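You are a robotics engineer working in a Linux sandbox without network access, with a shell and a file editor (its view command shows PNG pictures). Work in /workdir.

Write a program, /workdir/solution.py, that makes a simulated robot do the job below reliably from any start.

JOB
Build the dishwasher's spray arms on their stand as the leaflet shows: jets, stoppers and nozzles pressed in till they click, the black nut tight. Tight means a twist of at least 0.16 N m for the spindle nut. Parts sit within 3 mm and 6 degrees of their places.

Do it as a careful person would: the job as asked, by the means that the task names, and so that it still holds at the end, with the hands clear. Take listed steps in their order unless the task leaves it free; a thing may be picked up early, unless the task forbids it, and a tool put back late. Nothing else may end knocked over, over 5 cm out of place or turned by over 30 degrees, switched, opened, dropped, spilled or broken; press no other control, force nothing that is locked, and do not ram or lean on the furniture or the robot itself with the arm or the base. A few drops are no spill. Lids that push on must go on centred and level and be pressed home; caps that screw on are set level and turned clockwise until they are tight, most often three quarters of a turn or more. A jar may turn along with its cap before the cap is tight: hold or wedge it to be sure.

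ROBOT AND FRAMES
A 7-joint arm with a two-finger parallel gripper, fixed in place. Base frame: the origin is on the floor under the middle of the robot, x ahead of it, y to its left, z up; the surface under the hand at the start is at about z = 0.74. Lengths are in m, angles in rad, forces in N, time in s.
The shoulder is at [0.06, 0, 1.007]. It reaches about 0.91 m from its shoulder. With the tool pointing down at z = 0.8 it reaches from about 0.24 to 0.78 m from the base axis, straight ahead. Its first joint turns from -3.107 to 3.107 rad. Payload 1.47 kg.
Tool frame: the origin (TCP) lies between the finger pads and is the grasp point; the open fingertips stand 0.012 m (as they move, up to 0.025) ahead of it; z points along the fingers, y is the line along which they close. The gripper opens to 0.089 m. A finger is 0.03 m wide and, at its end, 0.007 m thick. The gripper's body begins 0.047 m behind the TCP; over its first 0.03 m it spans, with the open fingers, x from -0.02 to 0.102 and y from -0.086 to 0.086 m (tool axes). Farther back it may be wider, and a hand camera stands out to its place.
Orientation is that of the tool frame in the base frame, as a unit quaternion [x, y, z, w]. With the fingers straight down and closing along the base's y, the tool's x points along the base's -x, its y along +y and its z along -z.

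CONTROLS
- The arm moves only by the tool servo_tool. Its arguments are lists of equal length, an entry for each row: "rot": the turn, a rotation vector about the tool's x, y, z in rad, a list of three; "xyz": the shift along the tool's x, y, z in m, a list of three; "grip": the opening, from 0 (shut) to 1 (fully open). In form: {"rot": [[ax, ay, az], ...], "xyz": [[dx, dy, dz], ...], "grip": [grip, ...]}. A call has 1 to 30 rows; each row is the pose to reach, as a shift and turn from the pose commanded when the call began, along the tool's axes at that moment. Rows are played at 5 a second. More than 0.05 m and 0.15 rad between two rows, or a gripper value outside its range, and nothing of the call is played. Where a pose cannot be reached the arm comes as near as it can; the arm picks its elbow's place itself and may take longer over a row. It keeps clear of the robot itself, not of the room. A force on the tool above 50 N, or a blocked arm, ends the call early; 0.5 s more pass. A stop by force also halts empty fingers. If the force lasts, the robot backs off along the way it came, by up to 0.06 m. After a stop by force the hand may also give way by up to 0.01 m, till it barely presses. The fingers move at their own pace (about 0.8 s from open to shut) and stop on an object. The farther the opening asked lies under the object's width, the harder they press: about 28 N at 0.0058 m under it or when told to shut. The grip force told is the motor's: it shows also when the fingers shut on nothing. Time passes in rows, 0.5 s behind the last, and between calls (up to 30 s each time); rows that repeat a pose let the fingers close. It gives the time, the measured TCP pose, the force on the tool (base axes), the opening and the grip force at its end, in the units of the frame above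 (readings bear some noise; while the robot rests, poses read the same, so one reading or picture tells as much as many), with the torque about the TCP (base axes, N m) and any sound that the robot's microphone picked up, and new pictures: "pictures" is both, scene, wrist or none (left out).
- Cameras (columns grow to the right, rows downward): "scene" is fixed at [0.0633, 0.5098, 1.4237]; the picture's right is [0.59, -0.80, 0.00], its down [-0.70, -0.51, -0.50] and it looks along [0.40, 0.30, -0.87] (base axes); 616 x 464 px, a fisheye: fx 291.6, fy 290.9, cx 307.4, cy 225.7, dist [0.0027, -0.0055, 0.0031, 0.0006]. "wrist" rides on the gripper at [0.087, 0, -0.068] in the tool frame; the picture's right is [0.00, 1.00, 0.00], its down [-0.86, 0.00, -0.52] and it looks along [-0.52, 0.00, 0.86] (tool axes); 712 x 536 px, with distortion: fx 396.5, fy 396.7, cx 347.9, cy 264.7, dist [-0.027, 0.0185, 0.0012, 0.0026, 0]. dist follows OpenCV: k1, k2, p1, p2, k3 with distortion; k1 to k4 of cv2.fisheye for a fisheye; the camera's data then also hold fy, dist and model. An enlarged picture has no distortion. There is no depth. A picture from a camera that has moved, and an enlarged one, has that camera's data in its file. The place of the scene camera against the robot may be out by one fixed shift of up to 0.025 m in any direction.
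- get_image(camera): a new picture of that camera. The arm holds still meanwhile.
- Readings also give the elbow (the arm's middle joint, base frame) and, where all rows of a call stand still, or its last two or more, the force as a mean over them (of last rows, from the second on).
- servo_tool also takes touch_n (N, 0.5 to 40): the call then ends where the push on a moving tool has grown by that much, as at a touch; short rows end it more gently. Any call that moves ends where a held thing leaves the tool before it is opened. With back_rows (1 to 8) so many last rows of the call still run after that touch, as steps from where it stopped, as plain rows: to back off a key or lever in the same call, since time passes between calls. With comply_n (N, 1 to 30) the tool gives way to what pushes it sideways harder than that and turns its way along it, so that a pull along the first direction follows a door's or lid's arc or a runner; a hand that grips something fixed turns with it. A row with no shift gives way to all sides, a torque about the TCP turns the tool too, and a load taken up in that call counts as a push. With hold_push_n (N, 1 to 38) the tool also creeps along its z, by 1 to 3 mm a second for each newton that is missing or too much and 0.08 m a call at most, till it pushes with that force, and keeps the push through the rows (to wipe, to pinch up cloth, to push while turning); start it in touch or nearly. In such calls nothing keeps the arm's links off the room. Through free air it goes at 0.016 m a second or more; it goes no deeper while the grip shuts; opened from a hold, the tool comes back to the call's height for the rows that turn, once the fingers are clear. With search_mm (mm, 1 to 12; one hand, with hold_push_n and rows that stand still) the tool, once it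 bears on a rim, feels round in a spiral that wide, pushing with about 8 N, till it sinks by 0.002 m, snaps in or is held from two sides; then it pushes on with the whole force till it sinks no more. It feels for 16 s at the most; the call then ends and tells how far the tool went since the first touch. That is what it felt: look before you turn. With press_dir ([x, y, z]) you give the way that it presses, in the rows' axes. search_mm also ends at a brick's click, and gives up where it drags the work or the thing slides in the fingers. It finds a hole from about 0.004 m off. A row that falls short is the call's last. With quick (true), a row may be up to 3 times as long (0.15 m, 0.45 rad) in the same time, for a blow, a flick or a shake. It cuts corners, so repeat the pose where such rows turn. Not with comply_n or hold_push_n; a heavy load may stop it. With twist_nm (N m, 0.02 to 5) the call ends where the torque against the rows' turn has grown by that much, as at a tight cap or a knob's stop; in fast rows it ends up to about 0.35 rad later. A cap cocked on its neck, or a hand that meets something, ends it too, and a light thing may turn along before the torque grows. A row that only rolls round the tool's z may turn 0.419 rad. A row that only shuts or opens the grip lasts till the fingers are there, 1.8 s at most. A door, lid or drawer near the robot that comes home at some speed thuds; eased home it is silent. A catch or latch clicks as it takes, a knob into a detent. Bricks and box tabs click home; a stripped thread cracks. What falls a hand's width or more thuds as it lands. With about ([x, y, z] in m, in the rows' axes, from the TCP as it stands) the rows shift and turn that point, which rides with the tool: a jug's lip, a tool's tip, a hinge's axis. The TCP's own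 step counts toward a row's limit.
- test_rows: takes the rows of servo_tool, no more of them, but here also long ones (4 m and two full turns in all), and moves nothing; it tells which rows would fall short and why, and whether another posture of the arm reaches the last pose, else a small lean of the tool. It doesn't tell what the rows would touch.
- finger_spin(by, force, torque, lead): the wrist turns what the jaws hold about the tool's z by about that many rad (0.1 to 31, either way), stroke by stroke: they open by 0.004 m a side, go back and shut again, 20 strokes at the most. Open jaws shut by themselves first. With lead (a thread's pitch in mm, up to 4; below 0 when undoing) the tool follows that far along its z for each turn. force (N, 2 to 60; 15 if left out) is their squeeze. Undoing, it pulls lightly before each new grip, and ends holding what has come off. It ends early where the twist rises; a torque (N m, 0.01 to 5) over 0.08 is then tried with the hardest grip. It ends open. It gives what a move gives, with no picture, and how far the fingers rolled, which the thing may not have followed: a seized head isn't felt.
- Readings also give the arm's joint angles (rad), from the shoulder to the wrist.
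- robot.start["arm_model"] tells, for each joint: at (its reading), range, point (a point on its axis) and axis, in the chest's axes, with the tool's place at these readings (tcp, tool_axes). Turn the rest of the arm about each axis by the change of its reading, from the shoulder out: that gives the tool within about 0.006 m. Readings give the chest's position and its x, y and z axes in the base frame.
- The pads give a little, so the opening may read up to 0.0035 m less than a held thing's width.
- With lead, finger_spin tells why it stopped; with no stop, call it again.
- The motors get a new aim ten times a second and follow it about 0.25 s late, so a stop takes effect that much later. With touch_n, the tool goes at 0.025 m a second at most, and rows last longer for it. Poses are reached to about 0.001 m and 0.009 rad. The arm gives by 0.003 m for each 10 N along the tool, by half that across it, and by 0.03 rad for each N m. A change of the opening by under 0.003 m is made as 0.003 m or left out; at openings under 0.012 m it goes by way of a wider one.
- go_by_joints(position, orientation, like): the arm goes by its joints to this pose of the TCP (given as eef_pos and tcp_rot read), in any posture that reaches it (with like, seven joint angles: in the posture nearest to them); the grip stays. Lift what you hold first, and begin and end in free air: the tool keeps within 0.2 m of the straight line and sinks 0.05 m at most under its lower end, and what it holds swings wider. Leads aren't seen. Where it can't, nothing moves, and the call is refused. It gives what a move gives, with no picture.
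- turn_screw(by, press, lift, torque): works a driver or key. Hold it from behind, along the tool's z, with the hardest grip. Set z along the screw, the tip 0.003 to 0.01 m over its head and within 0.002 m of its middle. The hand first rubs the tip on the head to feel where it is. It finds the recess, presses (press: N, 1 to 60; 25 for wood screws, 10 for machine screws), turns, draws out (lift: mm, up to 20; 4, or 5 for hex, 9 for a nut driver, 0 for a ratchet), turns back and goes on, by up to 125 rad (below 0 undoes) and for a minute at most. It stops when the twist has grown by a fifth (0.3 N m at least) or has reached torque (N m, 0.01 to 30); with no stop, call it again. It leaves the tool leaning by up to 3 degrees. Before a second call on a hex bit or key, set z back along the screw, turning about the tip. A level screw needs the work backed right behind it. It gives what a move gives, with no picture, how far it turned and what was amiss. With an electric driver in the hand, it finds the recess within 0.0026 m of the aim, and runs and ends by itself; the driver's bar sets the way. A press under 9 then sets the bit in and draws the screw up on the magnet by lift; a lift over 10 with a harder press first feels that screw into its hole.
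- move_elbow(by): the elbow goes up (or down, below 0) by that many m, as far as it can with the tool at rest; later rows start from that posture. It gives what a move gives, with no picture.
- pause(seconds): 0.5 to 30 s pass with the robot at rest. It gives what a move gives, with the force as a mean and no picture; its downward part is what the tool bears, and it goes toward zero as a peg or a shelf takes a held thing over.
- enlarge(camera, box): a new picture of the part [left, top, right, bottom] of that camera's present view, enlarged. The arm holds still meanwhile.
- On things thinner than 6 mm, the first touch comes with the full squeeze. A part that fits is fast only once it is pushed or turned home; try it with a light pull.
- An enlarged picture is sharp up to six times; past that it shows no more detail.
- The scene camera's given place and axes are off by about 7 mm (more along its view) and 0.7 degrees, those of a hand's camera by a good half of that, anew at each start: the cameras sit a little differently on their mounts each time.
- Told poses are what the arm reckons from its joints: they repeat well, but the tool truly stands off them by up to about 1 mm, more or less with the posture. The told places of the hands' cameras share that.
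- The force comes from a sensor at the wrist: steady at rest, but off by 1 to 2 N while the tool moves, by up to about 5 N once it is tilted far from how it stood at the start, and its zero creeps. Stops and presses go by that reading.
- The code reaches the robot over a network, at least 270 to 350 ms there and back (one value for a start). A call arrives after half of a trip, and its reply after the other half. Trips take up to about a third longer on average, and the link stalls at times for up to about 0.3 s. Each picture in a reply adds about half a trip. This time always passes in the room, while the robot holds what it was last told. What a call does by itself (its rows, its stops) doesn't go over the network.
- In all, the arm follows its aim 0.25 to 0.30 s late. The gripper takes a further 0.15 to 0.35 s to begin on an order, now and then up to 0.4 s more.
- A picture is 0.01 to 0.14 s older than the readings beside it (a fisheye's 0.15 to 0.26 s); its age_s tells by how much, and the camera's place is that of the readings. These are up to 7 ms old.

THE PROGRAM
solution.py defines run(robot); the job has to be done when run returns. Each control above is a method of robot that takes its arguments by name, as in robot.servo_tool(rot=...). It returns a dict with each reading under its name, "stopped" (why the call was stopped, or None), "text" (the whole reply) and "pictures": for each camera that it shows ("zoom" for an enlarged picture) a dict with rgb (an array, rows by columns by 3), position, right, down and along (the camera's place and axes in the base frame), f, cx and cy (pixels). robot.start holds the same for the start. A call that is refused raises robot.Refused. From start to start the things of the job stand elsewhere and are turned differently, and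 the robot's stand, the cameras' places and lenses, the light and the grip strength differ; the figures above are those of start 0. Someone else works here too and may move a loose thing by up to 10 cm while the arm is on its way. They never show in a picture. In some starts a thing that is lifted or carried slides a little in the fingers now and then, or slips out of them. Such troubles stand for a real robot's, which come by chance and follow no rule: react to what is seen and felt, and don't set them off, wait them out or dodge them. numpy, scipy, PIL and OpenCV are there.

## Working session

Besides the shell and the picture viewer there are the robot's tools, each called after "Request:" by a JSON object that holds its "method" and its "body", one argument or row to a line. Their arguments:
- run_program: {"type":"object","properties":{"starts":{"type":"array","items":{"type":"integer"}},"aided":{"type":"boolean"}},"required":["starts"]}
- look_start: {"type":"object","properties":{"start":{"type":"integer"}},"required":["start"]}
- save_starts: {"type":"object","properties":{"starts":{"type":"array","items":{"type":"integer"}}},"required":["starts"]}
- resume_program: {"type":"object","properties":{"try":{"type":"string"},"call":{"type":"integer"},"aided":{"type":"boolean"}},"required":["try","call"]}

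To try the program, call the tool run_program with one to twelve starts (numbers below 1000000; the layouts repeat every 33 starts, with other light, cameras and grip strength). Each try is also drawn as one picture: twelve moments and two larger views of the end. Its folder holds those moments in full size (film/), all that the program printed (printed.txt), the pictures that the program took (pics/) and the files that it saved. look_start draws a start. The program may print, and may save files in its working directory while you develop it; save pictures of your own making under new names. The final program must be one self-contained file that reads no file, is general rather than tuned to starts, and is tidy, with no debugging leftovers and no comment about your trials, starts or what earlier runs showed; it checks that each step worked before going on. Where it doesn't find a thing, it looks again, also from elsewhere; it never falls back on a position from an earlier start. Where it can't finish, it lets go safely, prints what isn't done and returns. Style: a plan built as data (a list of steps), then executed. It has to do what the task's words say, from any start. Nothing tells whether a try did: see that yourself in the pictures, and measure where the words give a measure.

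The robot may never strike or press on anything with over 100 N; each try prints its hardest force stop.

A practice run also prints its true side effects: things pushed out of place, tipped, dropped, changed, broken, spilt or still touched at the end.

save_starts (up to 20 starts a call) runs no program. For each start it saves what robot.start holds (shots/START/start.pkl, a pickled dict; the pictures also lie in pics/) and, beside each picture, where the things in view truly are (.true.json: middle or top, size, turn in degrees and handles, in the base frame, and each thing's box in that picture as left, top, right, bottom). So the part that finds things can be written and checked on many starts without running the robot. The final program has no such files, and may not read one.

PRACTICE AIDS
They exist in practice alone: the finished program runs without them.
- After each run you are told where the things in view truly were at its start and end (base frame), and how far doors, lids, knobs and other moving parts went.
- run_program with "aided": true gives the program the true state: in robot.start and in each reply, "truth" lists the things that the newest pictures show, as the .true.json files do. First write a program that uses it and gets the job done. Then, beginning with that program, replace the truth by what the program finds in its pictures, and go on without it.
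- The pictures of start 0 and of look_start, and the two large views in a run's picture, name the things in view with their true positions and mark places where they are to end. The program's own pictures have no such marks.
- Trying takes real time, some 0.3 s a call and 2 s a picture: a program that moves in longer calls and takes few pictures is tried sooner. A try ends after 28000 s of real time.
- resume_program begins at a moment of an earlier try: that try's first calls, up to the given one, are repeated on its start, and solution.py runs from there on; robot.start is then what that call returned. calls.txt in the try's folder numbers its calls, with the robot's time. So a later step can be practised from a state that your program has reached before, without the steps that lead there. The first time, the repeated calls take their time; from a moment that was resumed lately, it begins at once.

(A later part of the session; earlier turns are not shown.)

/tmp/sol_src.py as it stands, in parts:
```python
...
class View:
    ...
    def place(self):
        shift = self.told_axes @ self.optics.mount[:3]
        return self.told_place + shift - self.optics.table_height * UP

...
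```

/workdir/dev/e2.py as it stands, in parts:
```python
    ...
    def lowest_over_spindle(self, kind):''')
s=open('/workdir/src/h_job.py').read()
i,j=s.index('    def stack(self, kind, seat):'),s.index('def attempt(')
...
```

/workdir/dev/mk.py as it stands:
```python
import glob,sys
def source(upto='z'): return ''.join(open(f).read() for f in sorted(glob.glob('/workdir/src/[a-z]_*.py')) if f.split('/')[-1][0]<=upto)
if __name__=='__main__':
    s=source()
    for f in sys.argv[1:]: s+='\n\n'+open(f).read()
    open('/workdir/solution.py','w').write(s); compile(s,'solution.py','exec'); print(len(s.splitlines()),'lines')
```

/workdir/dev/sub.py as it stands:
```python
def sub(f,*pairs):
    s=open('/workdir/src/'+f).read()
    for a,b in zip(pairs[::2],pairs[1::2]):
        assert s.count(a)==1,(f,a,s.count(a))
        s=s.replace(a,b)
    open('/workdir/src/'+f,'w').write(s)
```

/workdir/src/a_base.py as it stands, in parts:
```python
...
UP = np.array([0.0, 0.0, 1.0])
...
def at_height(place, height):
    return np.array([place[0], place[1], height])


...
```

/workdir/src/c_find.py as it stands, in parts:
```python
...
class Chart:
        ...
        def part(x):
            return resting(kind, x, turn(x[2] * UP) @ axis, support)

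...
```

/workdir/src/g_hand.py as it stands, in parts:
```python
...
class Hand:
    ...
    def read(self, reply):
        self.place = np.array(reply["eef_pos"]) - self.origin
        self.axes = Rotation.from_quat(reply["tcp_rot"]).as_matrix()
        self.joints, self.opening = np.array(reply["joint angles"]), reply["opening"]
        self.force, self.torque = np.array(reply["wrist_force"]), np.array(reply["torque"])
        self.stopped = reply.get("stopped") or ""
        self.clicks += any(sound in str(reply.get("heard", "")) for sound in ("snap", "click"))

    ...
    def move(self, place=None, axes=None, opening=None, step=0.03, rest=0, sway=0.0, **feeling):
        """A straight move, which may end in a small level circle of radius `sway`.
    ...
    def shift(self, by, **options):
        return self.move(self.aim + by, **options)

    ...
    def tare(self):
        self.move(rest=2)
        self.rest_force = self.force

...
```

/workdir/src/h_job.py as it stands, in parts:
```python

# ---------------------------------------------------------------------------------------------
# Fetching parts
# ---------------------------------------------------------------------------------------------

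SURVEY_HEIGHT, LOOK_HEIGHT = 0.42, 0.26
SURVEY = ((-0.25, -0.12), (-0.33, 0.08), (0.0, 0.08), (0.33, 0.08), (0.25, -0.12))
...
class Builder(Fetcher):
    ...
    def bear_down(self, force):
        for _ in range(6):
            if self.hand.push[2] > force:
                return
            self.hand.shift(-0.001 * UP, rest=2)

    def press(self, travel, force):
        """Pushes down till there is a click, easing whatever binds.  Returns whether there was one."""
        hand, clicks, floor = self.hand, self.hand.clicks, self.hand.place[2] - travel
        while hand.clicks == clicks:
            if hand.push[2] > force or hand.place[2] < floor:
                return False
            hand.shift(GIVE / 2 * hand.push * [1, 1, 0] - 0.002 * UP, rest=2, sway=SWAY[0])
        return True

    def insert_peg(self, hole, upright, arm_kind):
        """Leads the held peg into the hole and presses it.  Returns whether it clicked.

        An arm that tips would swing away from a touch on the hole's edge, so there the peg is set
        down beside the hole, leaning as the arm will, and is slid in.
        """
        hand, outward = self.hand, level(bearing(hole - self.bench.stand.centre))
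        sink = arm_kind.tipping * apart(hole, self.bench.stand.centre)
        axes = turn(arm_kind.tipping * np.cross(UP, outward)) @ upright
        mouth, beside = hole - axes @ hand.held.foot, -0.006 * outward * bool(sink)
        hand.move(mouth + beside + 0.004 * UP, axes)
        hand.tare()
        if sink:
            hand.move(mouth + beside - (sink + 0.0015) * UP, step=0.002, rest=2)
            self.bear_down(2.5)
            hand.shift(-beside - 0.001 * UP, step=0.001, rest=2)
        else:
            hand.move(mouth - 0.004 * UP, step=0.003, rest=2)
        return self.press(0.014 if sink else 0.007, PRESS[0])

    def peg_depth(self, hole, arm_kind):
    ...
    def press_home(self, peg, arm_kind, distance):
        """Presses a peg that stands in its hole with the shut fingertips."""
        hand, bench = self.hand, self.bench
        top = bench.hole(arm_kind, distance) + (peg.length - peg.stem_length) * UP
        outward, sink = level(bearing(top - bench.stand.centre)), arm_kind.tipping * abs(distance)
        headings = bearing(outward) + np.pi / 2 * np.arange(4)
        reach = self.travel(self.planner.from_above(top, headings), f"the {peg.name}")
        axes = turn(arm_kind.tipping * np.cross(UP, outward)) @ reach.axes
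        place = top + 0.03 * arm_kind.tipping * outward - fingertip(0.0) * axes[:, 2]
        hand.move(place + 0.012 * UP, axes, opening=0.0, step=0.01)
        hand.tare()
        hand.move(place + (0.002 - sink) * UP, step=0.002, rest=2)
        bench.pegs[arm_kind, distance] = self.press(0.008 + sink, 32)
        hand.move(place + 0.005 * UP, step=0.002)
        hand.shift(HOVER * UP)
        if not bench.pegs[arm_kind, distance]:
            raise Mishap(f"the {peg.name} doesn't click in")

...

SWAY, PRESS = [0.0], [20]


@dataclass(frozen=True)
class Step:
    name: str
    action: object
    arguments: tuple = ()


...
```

```bash
cd /workdir/dev; cat > e3.py <<'EOF'
from sub import sub
sub('h_job.py','''    def press(self, travel, force):
        """Pushes down till there is a click, easing whatever binds.  Returns whether there was one."""
        hand, clicks, floor = self.hand, self.hand.clicks, self.hand.place[2] - travel
''','''    def press(self, floor, force, sway=0.0):
        """Pushes down till there is a click, easing whatever binds.  Returns whether there was one."""
        hand, clicks = self.hand, self.hand.clicks
''','sway=SWAY[0]','sway=sway',
'''        mouth, beside = hole - axes @ hand.held.foot, -0.006 * outward * bool(sink)
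        hand.move(mouth + beside + 0.004 * UP, axes)
        hand.tare()
        if sink:
            hand.move(mouth + beside - (sink + 0.0015) * UP, step=0.002, rest=2)
            self.bear_down(2.5)
            hand.shift(-beside - 0.001 * UP, step=0.001, rest=2)
        else:
            hand.move(mouth - 0.004 * UP, step=0.003, rest=2)
        return self.press(0.014 if sink else 0.007, PRESS[0])
''','''        mouth = hole - axes @ hand.held.foot - sink * UP
        hand.move(mouth - 0.006 * outward * bool(sink) + (sink + 0.004) * UP, axes)
        hand.tare()
        if sink:
            hand.move(at_height(hand.aim, mouth[2] - 0.001), step=0.003, rest=2)
            self.bear_down(2.5)
            hand.shift(0.01 * outward - 0.001 * UP, step=0.0015, rest=1)
            hand.move(at_height(mouth, hand.aim[2] - 0.001), step=0.002, rest=2)
        else:
            hand.move(mouth - 0.005 * UP, step=0.003, rest=2)
        floor, sway = mouth[2] - hand.held.part.kind.stem_length - 0.002 - sink / 2, 0.0007 * bool(sink)
        return self.press(floor, 11, sway) or (
            hand.place[2] < mouth[2] - 0.002 - sink / 5 and self.press(floor, 19, sway))
''','self.press(0.008 + sink, 32)','self.press(place[2] - 1.5 * sink - 0.004, 32)','''SWAY, PRESS = [0.0], [20]

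''','','''# ---------------------------------------------------------------------------------------------


@dataclass(frozen=True)
class Step:''' if False else 'class Step:','class Step:')
EOF
python3 e3.py; echo "_wrap(Builder,'peg_depth',lambda r,*a:L('  depth',mm(r)))
_wrap(Builder,'feel_nut',lambda r,*a:L('  nutrise',mm(r)))
_wrap(Builder,'press_home',lambda r,*a:L('  TOPPRESS'))
_wrap(Builder,'lower',lambda r,*a:L('  lower',mm(r)))" >> log.py
cat > sm.py <<'EOF'
import sys,glob,re
for tag in sys.argv[1:]:
  for d in sorted(glob.glob(f'/workdir/runs/{tag}*')):
    try: T=open(d+'/log.txt').read().splitlines()
    except FileNotFoundError: print(d,open(d+'/printed.txt').read()[-600:]); continue
    out=[]; step=''; F=[]; last=0; low=[]
    for l in T:
        w=l.split()
        if ' STEP ' in l: step=' '.join(w[2:-1]).replace('press a ','').replace('into the ','').replace(' on the spindle','')
        m=re.search(r'F \[([^\]]*)\]',l)
        if m: last=float(m.group(1).split()[2])
        if 'snap' in l: F.append(round(last))
        if ' lower ' in l or 'nutrise' in l: low.append(w[-1])
        if any(k in l for k in ('MISHAP','REFUSED','TOPPRESS',' depth','thud','crack','limit','Error')) or (' survey' in l and int(w[0])>30): out.append(f'  {" ".join(w)[:130]} [{step}]')
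    print(d.split('/')[-1],T[-1][:150]); print('  snapF',F,'lower',' '.join(low),'puts',sum(' put ' in l and 'STEP' not in l for l in T)); print('\n'.join(out[:14])) if out else 0
EOF
python3 mk.py log.py
```

```text
2154 lines
```

Request:
{"method": "run_program", "body": {
  "starts": [2,10,13,25]
}}

```text
start 2: the program ran to its end; ended at 882 s after 531 calls; force stops 0; side effects: none; picture: runs/035_start2/film.png
truly, at the start (base frame, m): bearing ring middle [0.657, 0.22, 0.744], turned -59.0 degrees; wash arm middle [0.394, 0.445, 0.749], turned -46.0 degrees; spacer middle [0.401, 0.224, 0.753], turned -81.0 degrees; rinse arm middle [0.227, 0.303, 0.748], turned -44.0 degrees; bearing ring middle [0.716, 0.319, 0.744], turned -98.0 degrees; wash jet middle [0.349, 0.449, 0.748], turned -151.0 degrees; flush stopper middle [0.243, 0.406, 0.756], turned 146.0 degrees; rinse nozzle middle [0.381, 0.305, 0.755], turned -130.0 degrees; rinse nozzle middle [0.581, 0.201, 0.747], turned -31.0 degrees; rinse nozzle middle [0.329, 0.165, 0.747], turned -67.0 degrees; spindle nut middle [0.571, 0.012, 0.75], turned 62.0 degrees; nozzle board middle [0.484, 0.131, 0.747], turned -45.0 degrees
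truly, at the end (base frame, m): wash arm middle [0.311, 0.382, 0.788], turned 135.0 degrees; spacer middle [0.401, 0.224, 0.753], turned -81.0 degrees; rinse arm middle [0.227, 0.303, 0.748], turned -44.0 degrees; bearing ring middle [0.716, 0.319, 0.744], turned -98.0 degrees; wash jet middle [0.374, 0.318, 0.801], turned -77.0 degrees; wash jet middle [0.276, 0.418, 0.801], turned 92.0 degrees; wash jet middle [0.402, 0.29, 0.801], turned -56.0 degrees; wash jet middle [0.346, 0.347, 0.801], turned 109.0 degrees; flush stopper middle [0.43, 0.261, 0.801], turned -90.0 degrees; rinse nozzle middle [0.581, 0.283, 0.747], turned 78.0 degrees; rinse nozzle middle [0.581, 0.201, 0.747], turned -31.0 degrees; rinse nozzle middle [0.198, 0.263, 0.747], turned -63.0 degrees; rinse nozzle middle [0.329, 0.165, 0.747], turned -67.0 degrees; spindle nut middle [0.571, 0.012, 0.75], turned 62.0 degrees; nozzle board middle [0.484, 0.131, 0.747], turned -45.0 degrees; leaflet middle [0.553, 0.544, 0.873], turned -45.0 degrees
press a jet into the wash arm at +0.050 m: the fingers missed the jet
put the spacer on the spindle: the spacer isn't where it was
put the spacer on the spindle: the fingers find no room at the spacer
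put the spacer on the spindle: the fingers find no room at the spacer
put the spacer on the spindle: the fingers find no room at the spacer
put the spacer on the spindle: the fingers find no room at the spacer
Not done: put the spacer on the spindle; put the rinse arm on the spindle; put the bearing ring on the spindle; put the spindle nut on the spindle; tighten the nut; press a nozzle into the rinse arm at -0.062 m; press a nozzle into the rinse arm at +0.062 m; press a nozzle into the rinse arm at -0.122 m; press a nozzle into the rinse arm at +0.122 m; leave the rinse arm crosswise

start 10: the program ran to its end; ended at 460 s after 266 calls; force stops 0; side effects: none; picture: runs/035_start10/film.png
truly, at the start (base frame, m): bearing ring middle [0.703, -0.153, 0.744], turned -133.0 degrees; wash arm middle [0.554, 0.313, 0.749], turned -46.0 degrees; spacer middle [0.766, 0.007, 0.753], turned -151.0 degrees; rinse arm middle [0.415, 0.126, 0.748], turned -50.0 degrees; bearing ring middle [0.835, 0.008, 0.744], turned -45.0 degrees; wash jet middle [0.302, 0.446, 0.758], turned 62.0 degrees; wash jet middle [0.5, 0.194, 0.756], turned 172.0 degrees; wash jet middle [0.44, 0.519, 0.748], turned -109.0 degrees; wash jet middle [0.418, 0.567, 0.748], turned -121.0 degrees; wash jet middle [0.258, 0.589, 0.748], turned 66.0 degrees; wash jet middle [0.412, 0.305, 0.756], turned -57.0 degrees; flush stopper middle [0.138, 0.352, 0.748], turned -23.0 degrees; flush stopper middle [0.386, 0.204, 0.749], turned 23.0 degrees; rinse nozzle middle [0.769, 0.095, 0.747], turned 58.0 degrees; rinse nozzle middle [0.842, 0.124, 0.747], turned 160.0 degrees; rinse nozzle middle [0.846, 0.233, 0.747], turned 85.0 degrees
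truly, at the end (base frame, m): bearing ring middle [0.453, 0.24, 0.774], turned -88.0 degrees; wash arm middle [0.453, 0.241, 0.788], turned 135.0 degrees; rinse arm middle [0.415, 0.126, 0.748], turned -50.0 degrees; bearing ring middle [0.835, 0.008, 0.744], turned -45.0 degrees; wash jet middle [0.302, 0.446, 0.758], turned 62.0 degrees; wash jet middle [0.389, 0.304, 0.801], turned 168.0 degrees; wash jet middle [0.258, 0.589, 0.748], turned 66.0 degrees; wash jet middle [0.417, 0.276, 0.801], turned -83.0 degrees; flush stopper middle [0.138, 0.352, 0.748], turned -23.0 degrees; flush stopper middle [0.386, 0.204, 0.749], turned 23.0 degrees; rinse nozzle middle [0.451, -0.018, 0.747], turned 86.0 degrees; jet board middle [0.266, 0.445, 0.747], turned -44.0 degrees; leaflet middle [0.721, 0.451, 0.873], turned -43.0 degrees
press a jet into the wash arm at +0.090 m: the fingers find no room at the jet
press a jet into the wash arm at +0.090 m: the fingers find no room at the jet
press a jet into the wash arm at +0.090 m: the fingers find no room at the jet
press a jet into the wash arm at +0.090 m: the fingers find no room at the jet
press a jet into the wash arm at +0.090 m: the fingers find no room at the jet
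Not done: press a jet into the wash arm at +0.090 m; press a jet into the wash arm at -0.130 m; press a jet into the wash arm at +0.130 m; press a stopper into the wash arm at -0.170 m; press a stopper into the wash arm at +0.170 m; put the spacer on the spindle; put the rinse arm on the spindle; put the bearing ring on the spindle; put the spindle nut on the spindle; tighten the nut; press a nozzle into the rinse arm at -0.062 m; press a nozzle into the rinse arm at +0.062 m; press a nozzle into the rinse arm at -0.122 m; press a nozzle into the rinse arm at +0.122 m; leave the rinse arm crosswise

start 13: the program ran to its end; ended at 1504 s after 778 calls; force stops 0; side effects: none; picture: runs/035_start13/film.png
truly, at the start (base frame, m): bearing ring middle [0.615, 0.159, 0.744], turned -63.0 degrees; wash arm middle [0.463, 0.393, 0.749], turned -44.0 degrees; spacer middle [0.535, -0.071, 0.753], turned 15.0 degrees; rinse arm middle [0.311, 0.242, 0.748], turned 126.0 degrees; bearing ring middle [0.508, 0.144, 0.744], turned 16.0 degrees; wash jet middle [0.442, 0.675, 0.748], turned -141.0 degrees; wash jet middle [0.139, 0.371, 0.748], turned -2.0 degrees; wash jet middle [0.36, 0.413, 0.748], turned 111.0 degrees; flush stopper middle [0.338, 0.589, 0.748], turned 158.0 degrees; rinse nozzle middle [0.729, 0.2, 0.747], turned 57.0 degrees; rinse nozzle middle [0.419, 0.273, 0.755], turned 50.0 degrees; rinse nozzle middle [0.682, 0.035, 0.747], turned 132.0 degrees; rinse nozzle middle [0.436, 0.126, 0.747], turned 83.0 degrees; spindle nut middle [0.676, 0.182, 0.75], turned 45.0 degrees; jet board middle [0.177, 0.53, 0.747], turned -45.0 degrees
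truly, at the end (base frame, m): wash arm middle [0.382, 0.312, 0.788], turned 135.0 degrees; spacer middle [0.382, 0.311, 0.81], turned 68.0 degrees; rinse arm middle [0.382, 0.311, 0.831], turned 46.0 degrees; wash jet middle [0.446, 0.248, 0.801], turned -112.0 degrees; wash jet middle [0.474, 0.219, 0.801], turned -86.0 degrees; flush stopper middle [0.502, 0.191, 0.801], turned -93.0 degrees; rinse nozzle middle [0.298, 0.223, 0.841], turned -32.0 degrees; spindle nut middle [0.382, 0.311, 0.859], turned 78.0 degrees; jet board middle [0.177, 0.53, 0.747], turned -45.0 degrees
clear the stand: the nozzle isn't where it was
press a nozzle into the rinse arm at -0.122 m: the nozzle isn't where it was
press a nozzle into the rinse arm at +0.122 m: no nozzle is to be seen
press a nozzle into the rinse arm at +0.122 m: no nozzle is to be seen
press a nozzle into the rinse arm at +0.122 m: no nozzle is to be seen
press a nozzle into the rinse arm at +0.122 m: no nozzle is to be seen
press a nozzle into the rinse arm at +0.122 m: no nozzle is to be seen
Not done: press a nozzle into the rinse arm at +0.122 m; leave the rinse arm crosswise

start 25: the program ran to its end; ended at 906 s after 545 calls; force stops 0; side effects: none; picture: runs/035_start25/film.png
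truly, at the start (base frame, m): bearing ring middle [0.73, 0.122, 0.744], turned -75.0 degrees; wash arm middle [0.601, 0.371, 0.749], turned -90.0 degrees; spacer middle [0.405, -0.092, 0.753], turned -60.0 degrees; rinse arm middle [0.367, 0.389, 0.748], turned -92.0 degrees; bearing ring middle [0.334, 0.194, 0.744], turned -161.0 degrees; wash jet middle [0.545, 0.468, 0.748], turned 171.0 degrees; wash jet middle [0.577, 0.587, 0.748], turned 102.0 degrees; wash jet middle [0.335, 0.622, 0.748], turned -169.0 degrees; wash jet middle [0.357, 0.665, 0.748], turned 54.0 degrees; wash jet middle [0.498, 0.737, 0.748], turned 151.0 degrees; wash jet middle [0.436, 0.404, 0.752], turned 150.0 degrees; flush stopper middle [0.3, 0.375, 0.748], turned 131.0 degrees; flush stopper middle [0.658, 0.397, 0.748], turned -122.0 degrees; rinse nozzle middle [0.415, 0.191, 0.747], turned 10.0 degrees; rinse nozzle middle [0.514, 0.32, 0.755], turned 51.0 degrees; rinse nozzle middle [0.546, 0.407, 0.747], turned -89.0 degrees
truly, at the end (base frame, m): bearing ring middle [0.73, 0.122, 0.744], turned -75.0 degrees; wash arm middle [0.49, 0.35, 0.788], turned -90.0 degrees; spacer middle [0.405, -0.092, 0.753], turned -60.0 degrees; rinse arm middle [0.367, 0.389, 0.748], turned -92.0 degrees; bearing ring middle [0.49, 0.349, 0.774], turned -152.0 degrees; wash jet middle [0.49, 0.4, 0.801], turned 179.0 degrees; wash jet middle [0.491, 0.22, 0.801], turned 174.0 degrees; wash jet middle [0.49, 0.44, 0.801], turned 150.0 degrees; flush stopper middle [0.658, 0.397, 0.748], turned -122.0 degrees; rinse nozzle middle [0.68, 0.179, 0.747], turned -154.0 degrees; spindle nut middle [0.645, 0.061, 0.75], turned -116.0 degrees; leaflet middle [0.824, 0.436, 0.873], turned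 -99.0 degrees; jet board middle [0.5, 0.65, 0.747], turned -90.0 degrees; nozzle board middle [0.435, 0.05, 0.747], turned -90.0 degrees
clear the stand: the nozzle isn't where it was
clear the stand: the nozzle isn't where it was
put the bearing ring on the spindle: the bearing ring doesn't go down the spindle
press a stopper into the wash arm at +0.170 m: the stopper isn't where it was
press a stopper into the wash arm at +0.170 m: the stopper isn't where it was
press a stopper into the wash arm at +0.170 m: the stopper isn't where it was
press a stopper into the wash arm at +0.170 m: the stopper isn't where it was
press a stopper into the wash arm at +0.170 m: the stopper isn't where it was
Not done: press a stopper into the wash arm at +0.170 m; put the spacer on the spindle; put the rinse arm on the spindle; put the bearing ring on the spindle; put the spindle nut on the spindle; tighten the nut; press a nozzle into the rinse arm at -0.062 m; press a nozzle into the rinse arm at +0.062 m; press a nozzle into the rinse arm at -0.122 m; press a nozzle into the rinse arm at +0.122 m; leave the rinse arm crosswise
```

```bash
cd /workdir/dev; python3 sm.py 035 036 037 038
```

```text
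035_start10 266 END 419s cpu 19 {'go_by_joints': 140, 'get_image': 25, 'enlarge': 37, 'servo_tool': 199}
  snapF [13, 13, 14] lower -1.7 0.0 puts 2
  1 REFUSED go_by_joints it found no way there; nothing moved [find the stand and the parts]
  219 MISHAP the fingers find no room at the jet [jet wash arm at +0.090 m]
  231 MISHAP the fingers find no room at the jet [jet wash arm at +0.090 m]
  242 MISHAP the fingers find no room at the jet [jet wash arm at +0.090 m]
  254 MISHAP the fingers find no room at the jet [jet wash arm at +0.090 m]
  265 MISHAP the fingers find no room at the jet [jet wash arm at +0.090 m]
035_start13 778 END 1425s cpu 74 {'go_by_joints': 372, 'get_image': 121, 'enlarge': 60, 'servo_tool': 681, 'finger_spin': 120}
  snapF [15, 12, 15, 12, 17, 13, 17, 18, 9, 11, 11] lower -2.3 0.1 -1.0 -0.1 0.7 0.5 8.4 1.0 puts 4
  32 MISHAP the nozzle isn't where it was [clear the stand]
  382 depth 6.9 [stopper wash arm at +0.170 m]
  401 TOPPRESS [stopper wash arm at +0.170 m]
  570 MISHAP the nozzle isn't where it was [nozzle rinse arm at -0.122 m]
  631 survey ['jet board', 'nozzle board'] True 0 {'jet': 0, 'stopper': 0, 'nozzle': 0, 'spacer': 0, 'bearing ring': 0, 'spindle nut [nozzle rinse arm at +0.122 m]
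  649 survey ['jet board', 'nozzle board'] True 3 {'jet': 0, 'stopper': 0, 'nozzle': 0, 'spacer': 0, 'bearing ring': 0, 'spindle nut [nozzle rinse arm at +0.122 m]
  649 MISHAP no nozzle is to be seen [nozzle rinse arm at +0.122 m]
  662 survey ['jet board', 'nozzle board'] True 0 {'jet': 0, 'stopper': 0, 'nozzle': 0, 'spacer': 0, 'bearing ring': 0, 'spindle nut [nozzle rinse arm at +0.122 m]
  681 survey ['jet board', 'nozzle board'] True 3 {'jet': 0, 'stopper': 0, 'nozzle': 0, 'spacer': 0, 'bearing ring': 1, 'spindle nut [nozzle rinse arm at +0.122 m]
  681 MISHAP no nozzle is to be seen [nozzle rinse arm at +0.122 m]
  694 survey ['jet board', 'nozzle board'] True 2 {'jet': 0, 'stopper': 0, 'nozzle': 0, 'spacer': 0, 'bearing ring': 0, 'spindle nut [nozzle rinse arm at +0.122 m]
  713 survey ['jet board', 'nozzle board'] True 3 {'jet': 0, 'stopper': 0, 'nozzle': 0, 'spacer': 0, 'bearing ring': 2, 'spindle nut [nozzle rinse arm at +0.122 m]
  713 MISHAP no nozzle is to be seen [nozzle rinse arm at +0.122 m]
  726 survey ['jet board', 'nozzle board'] True 0 {'jet': 0, 'stopper': 0, 'nozzle': 0, 'spacer': 0, 'bearing ring': 0, 'spindle nut [nozzle rinse arm at +0.122 m]
035_start2 531 END 817s cpu 31 {'go_by_joints': 231, 'get_image': 36, 'enlarge': 56, 'servo_tool': 459}
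  snapF [10, 10, 15, 16, 17, 11, 19, 19] lower -1.4 -0.0 puts 4
  145 MISHAP the fingers missed the jet [jet wash arm at +0.050 m]
  272 REFUSED go_by_joints it found no way there; nothing moved [jet wash arm at -0.130 m]
  351 REFUSED go_by_joints it found no way there; nothing moved [stopper wash arm at -0.170 m]
  353 REFUSED go_by_joints it found no way there; nothing moved [stopper wash arm at -0.170 m]
  355 REFUSED go_by_joints it found no way there; nothing moved [stopper wash arm at -0.170 m]
  356 REFUSED go_by_joints it found no way there; nothing moved [stopper wash arm at -0.170 m]
  357 REFUSED go_by_joints it found no way there; nothing moved [stopper wash arm at -0.170 m]
  359 REFUSED go_by_joints it found no way there; nothing moved [stopper wash arm at -0.170 m]
  361 REFUSED go_by_joints it found no way there; nothing moved [stopper wash arm at -0.170 m]
  362 REFUSED go_by_joints it found no way there; nothing moved [stopper wash arm at -0.170 m]
  363 REFUSED go_by_joints it found no way there; nothing moved [stopper wash arm at -0.170 m]
  364 REFUSED go_by_joints it found no way there; nothing moved [stopper wash arm at -0.170 m]
  366 REFUSED go_by_joints it found no way there; nothing moved [stopper wash arm at -0.170 m]
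  367 REFUSED go_by_joints it found no way there; nothing moved [stopper wash arm at -0.170 m]
035_start25 545 END 838s cpu 37 {'go_by_joints': 226, 'get_image': 51, 'enlarge': 48, 'servo_tool': 476}
  snapF [16, 16, 14, 13, 15, 15, 20] lower 39.8 -2.1 -0.2 puts 6
  31 MISHAP the nozzle isn't where it was [clear the stand]
  61 MISHAP the nozzle isn't where it was [clear the stand]
  92 MISHAP the bearing ring doesn't go down the spindle [put the bearing ring]
  447 depth 8.6 [stopper wash arm at -0.170 m]
  470 TOPPRESS [stopper wash arm at -0.170 m]
  476 MISHAP the stopper isn't where it was [stopper wash arm at +0.170 m]
  488 survey ['jet board', 'rinse arm', 'nozzle board'] True 0 {'jet': 0, 'stopper': 1, 'nozzle': 4, 'spacer': 1, 'bearing ring': 1, [stopper wash arm at +0.170 m]
  493 MISHAP the stopper isn't where it was [stopper wash arm at +0.170 m]
  505 survey ['jet board', 'rinse arm', 'nozzle board'] True 0 {'jet': 0, 'stopper': 1, 'nozzle': 4, 'spacer': 1, 'bearing ring': 1, [stopper wash arm at +0.170 m]
  510 MISHAP the stopper isn't where it was [stopper wash arm at +0.170 m]
  522 survey ['jet board', 'rinse arm', 'nozzle board'] True 0 {'jet': 0, 'stopper': 1, 'nozzle': 4, 'spacer': 1, 'bearing ring': 1, [stopper wash arm at +0.170 m]
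  527 MISHAP the stopper isn't where it was [stopper wash arm at +0.170 m]
  539 survey ['jet board', 'rinse arm', 'nozzle board'] True 0 {'jet': 0, 'stopper': 1, 'nozzle': 4, 'spacer': 1, 'bearing ring': 1, [stopper wash arm at +0.170 m]
  544 MISHAP the stopper isn't where it was [stopper wash arm at +0.170 m]
```

```bash
cd /workdir; ls; wc -l src/*.py; cat src/a_base.py
```

```text
dev
pics
runs
shots
solution.py
src
start0
  159 src/a_base.py
  330 src/b_view.py
  243 src/c_find.py
  235 src/d_bench.py
  182 src/e_arm.py
  241 src/f_grips.py
  150 src/g_hand.py
  522 src/h_job.py
 2062 total
"""Builds the dishwasher's spray arms on their stand, in the order of the leaflet.

The job is a list of steps (see `make_plan`).  Each step finds its part with the hand's camera,
fits it and checks the result; a step that goes wrong is tried again from a fresh look.
Lengths are in metres.  Places are in the base frame, but with heights counted from the table.
"""
from dataclasses import dataclass, field, replace
from functools import lru_cache
from itertools import islice, product

import cv2
import numpy as np
from scipy.ndimage import map_coordinates
from scipy.optimize import least_squares, minimize
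from scipy.spatial.transform import Rotation

# ---------------------------------------------------------------------------------------------
# The parts and their places
# ---------------------------------------------------------------------------------------------


@dataclass(frozen=True)
class Round:
    """A turned part.  Pegs have a stem under the head; the others go over the spindle."""
    name: str
    colour: str
    radius: float
    length: float
    face: float                 # radius of the top face
    stem: float = 0.0           # radius of the stem
    stem_length: float = 0.0
    bore: float = 0.0
    grip_lean: float = 0.0      # how far the fingers lean off square to the part's axis


@dataclass(frozen=True)
class Slab:
    """A flat thing with a rectangular outline."""
    name: str
    length: float
    width: float
    height: float
    hub: float = 0.0
    mouth: float = 0.0          # radius of the holes' chamfers
    holes: tuple = ()           # distances from the middle
    face: float = 0.00665       # radius of the bore's rim
    tipping: float = 0.0        # how far an arm tips on the spindle under a light push


JET = Round("jet", "blue", 0.0085, 0.024, 0.0066, 0.0045, 0.008, grip_lean=0.14)
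STOPPER = replace(JET, name="stopper", colour="red")
NOZZLE = Round("nozzle", "brass", 0.007, 0.023, 0.00508, 0.0035, 0.009, grip_lean=0.055)
RING = Round("bearing ring", "white", 0.016, 0.009, 0.01555, bore=0.0065)
SPACER = Round("spacer", "orange", 0.013, 0.026, 0.0125, bore=0.0065)
NUT = Round("spindle nut", "black", 0.0165, 0.019, 0.0141)
SMALL_KINDS = (JET, STOPPER, NOZZLE, SPACER, RING, NUT)

PLATE = Slab("stand", 0.38, 0.07, 0.008)
WASH_ARM = Slab("wash arm", 0.37, 0.036, 0.018, 0.024, 0.00655, (0.05, 0.09, 0.13, 0.17))
RINSE_ARM = Slab("rinse arm", 0.28, 0.02, 0.016, 0.017, 0.00505, (0.062, 0.122), tipping=0.07)
JET_BOARD = Slab("jet board", 0.194, 0.094, 0.014)
NOZZLE_BOARD = Slab("nozzle board", 0.094, 0.094, 0.014)
LEAFLET = Slab("leaflet", 0.42, 0.08, 0.27)

TABLE_HEIGHT = 0.74
BOSS_RADIUS, BOSS_TOP = 0.021, 0.030
SPINDLE_TOP = 0.122
WASH_SEAT, SPACER_SEAT, RINSE_SEAT, RING_SEAT, NUT_SEAT = 0.039, 0.057, 0.083, 0.099, 0.108
NUT_TRAVEL, NUT_TORQUE = 0.0086, 0.16

FULL_OPENING = 0.089
PAD_HALF_WIDTH, PAD_CORNER = 0.015, 0.005

UP = np.array([0.0, 0.0, 1.0])


@dataclass(eq=False)
class Thing:
    """A part with its middle and its axis (a peg's points from the stem to the head)."""
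    kind: object
    centre: np.ndarray
    axis: np.ndarray
    seen_from: float = 1.0

    @property
    def lying(self):
        return abs(self.axis[2]) < 0.7

    @property
    def across(self):
        return unit(np.cross(UP, self.axis))


class Mishap(Exception):
    """Something didn't go as meant; the step may be tried again."""


def thickness(kind):
    """A part's size along its bore or stem."""
    return kind.height if isinstance(kind, Slab) else kind.length


def fingertip(opening):
    """How far the fingertips stand ahead of the TCP."""
    return np.interp(opening, [0, 0.014, 0.026, 0.036, 0.05, 0.089],
                     [0.0248, 0.0256, 0.0256, 0.0251, 0.0235, 0.0129])


def unit(v):
    return np.asarray(v, float) / np.linalg.norm(v)


def turn(rotvec):
    return cv2.Rodrigues(np.asarray(rotvec, float))[0]


def rotvec(matrix):
    return Rotation.from_matrix(matrix).as_rotvec()


def level(angle):
    return np.array([np.cos(angle), np.sin(angle), 0.0])


def bearing(v):
    return np.arctan2(v[1], v[0])


def wrap(angle):
    return (angle + np.pi) % (2 * np.pi) - np.pi


def apart(a, b):
    """The level distance between two places."""
    return np.hypot(a[0] - b[0], a[1] - b[1])


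def at_height(place, height):
    return np.array([place[0], place[1], height])


def tool_axes(heading, lean=0.0, roll=0.0):
    """Fingers down with the camera toward `heading`, swung that way by `lean` and aside by `roll`."""
    return turn(heading * UP) @ turn([roll, 0, 0]) @ turn([0, -lean, 0]) @ np.diag([1.0, -1.0, -1.0])


def circle(axis, count=24):
    """Unit vectors all round an axis."""
    u = unit(np.cross(axis, np.eye(3)[np.argmin(np.abs(axis))]))
    angles = np.arange(count)[:, None] * 2 * np.pi / count
    return np.cos(angles) * u + np.sin(angles) * np.cross(axis, u)


def grid(*axes):
    return np.stack(np.meshgrid(*axes, indexing="ij"), -1).reshape(-1, len(axes))


def span(low, high, step):
    return np.linspace(low, high, int(np.ceil((high - low) / step - 1e-9)) + 1)
```

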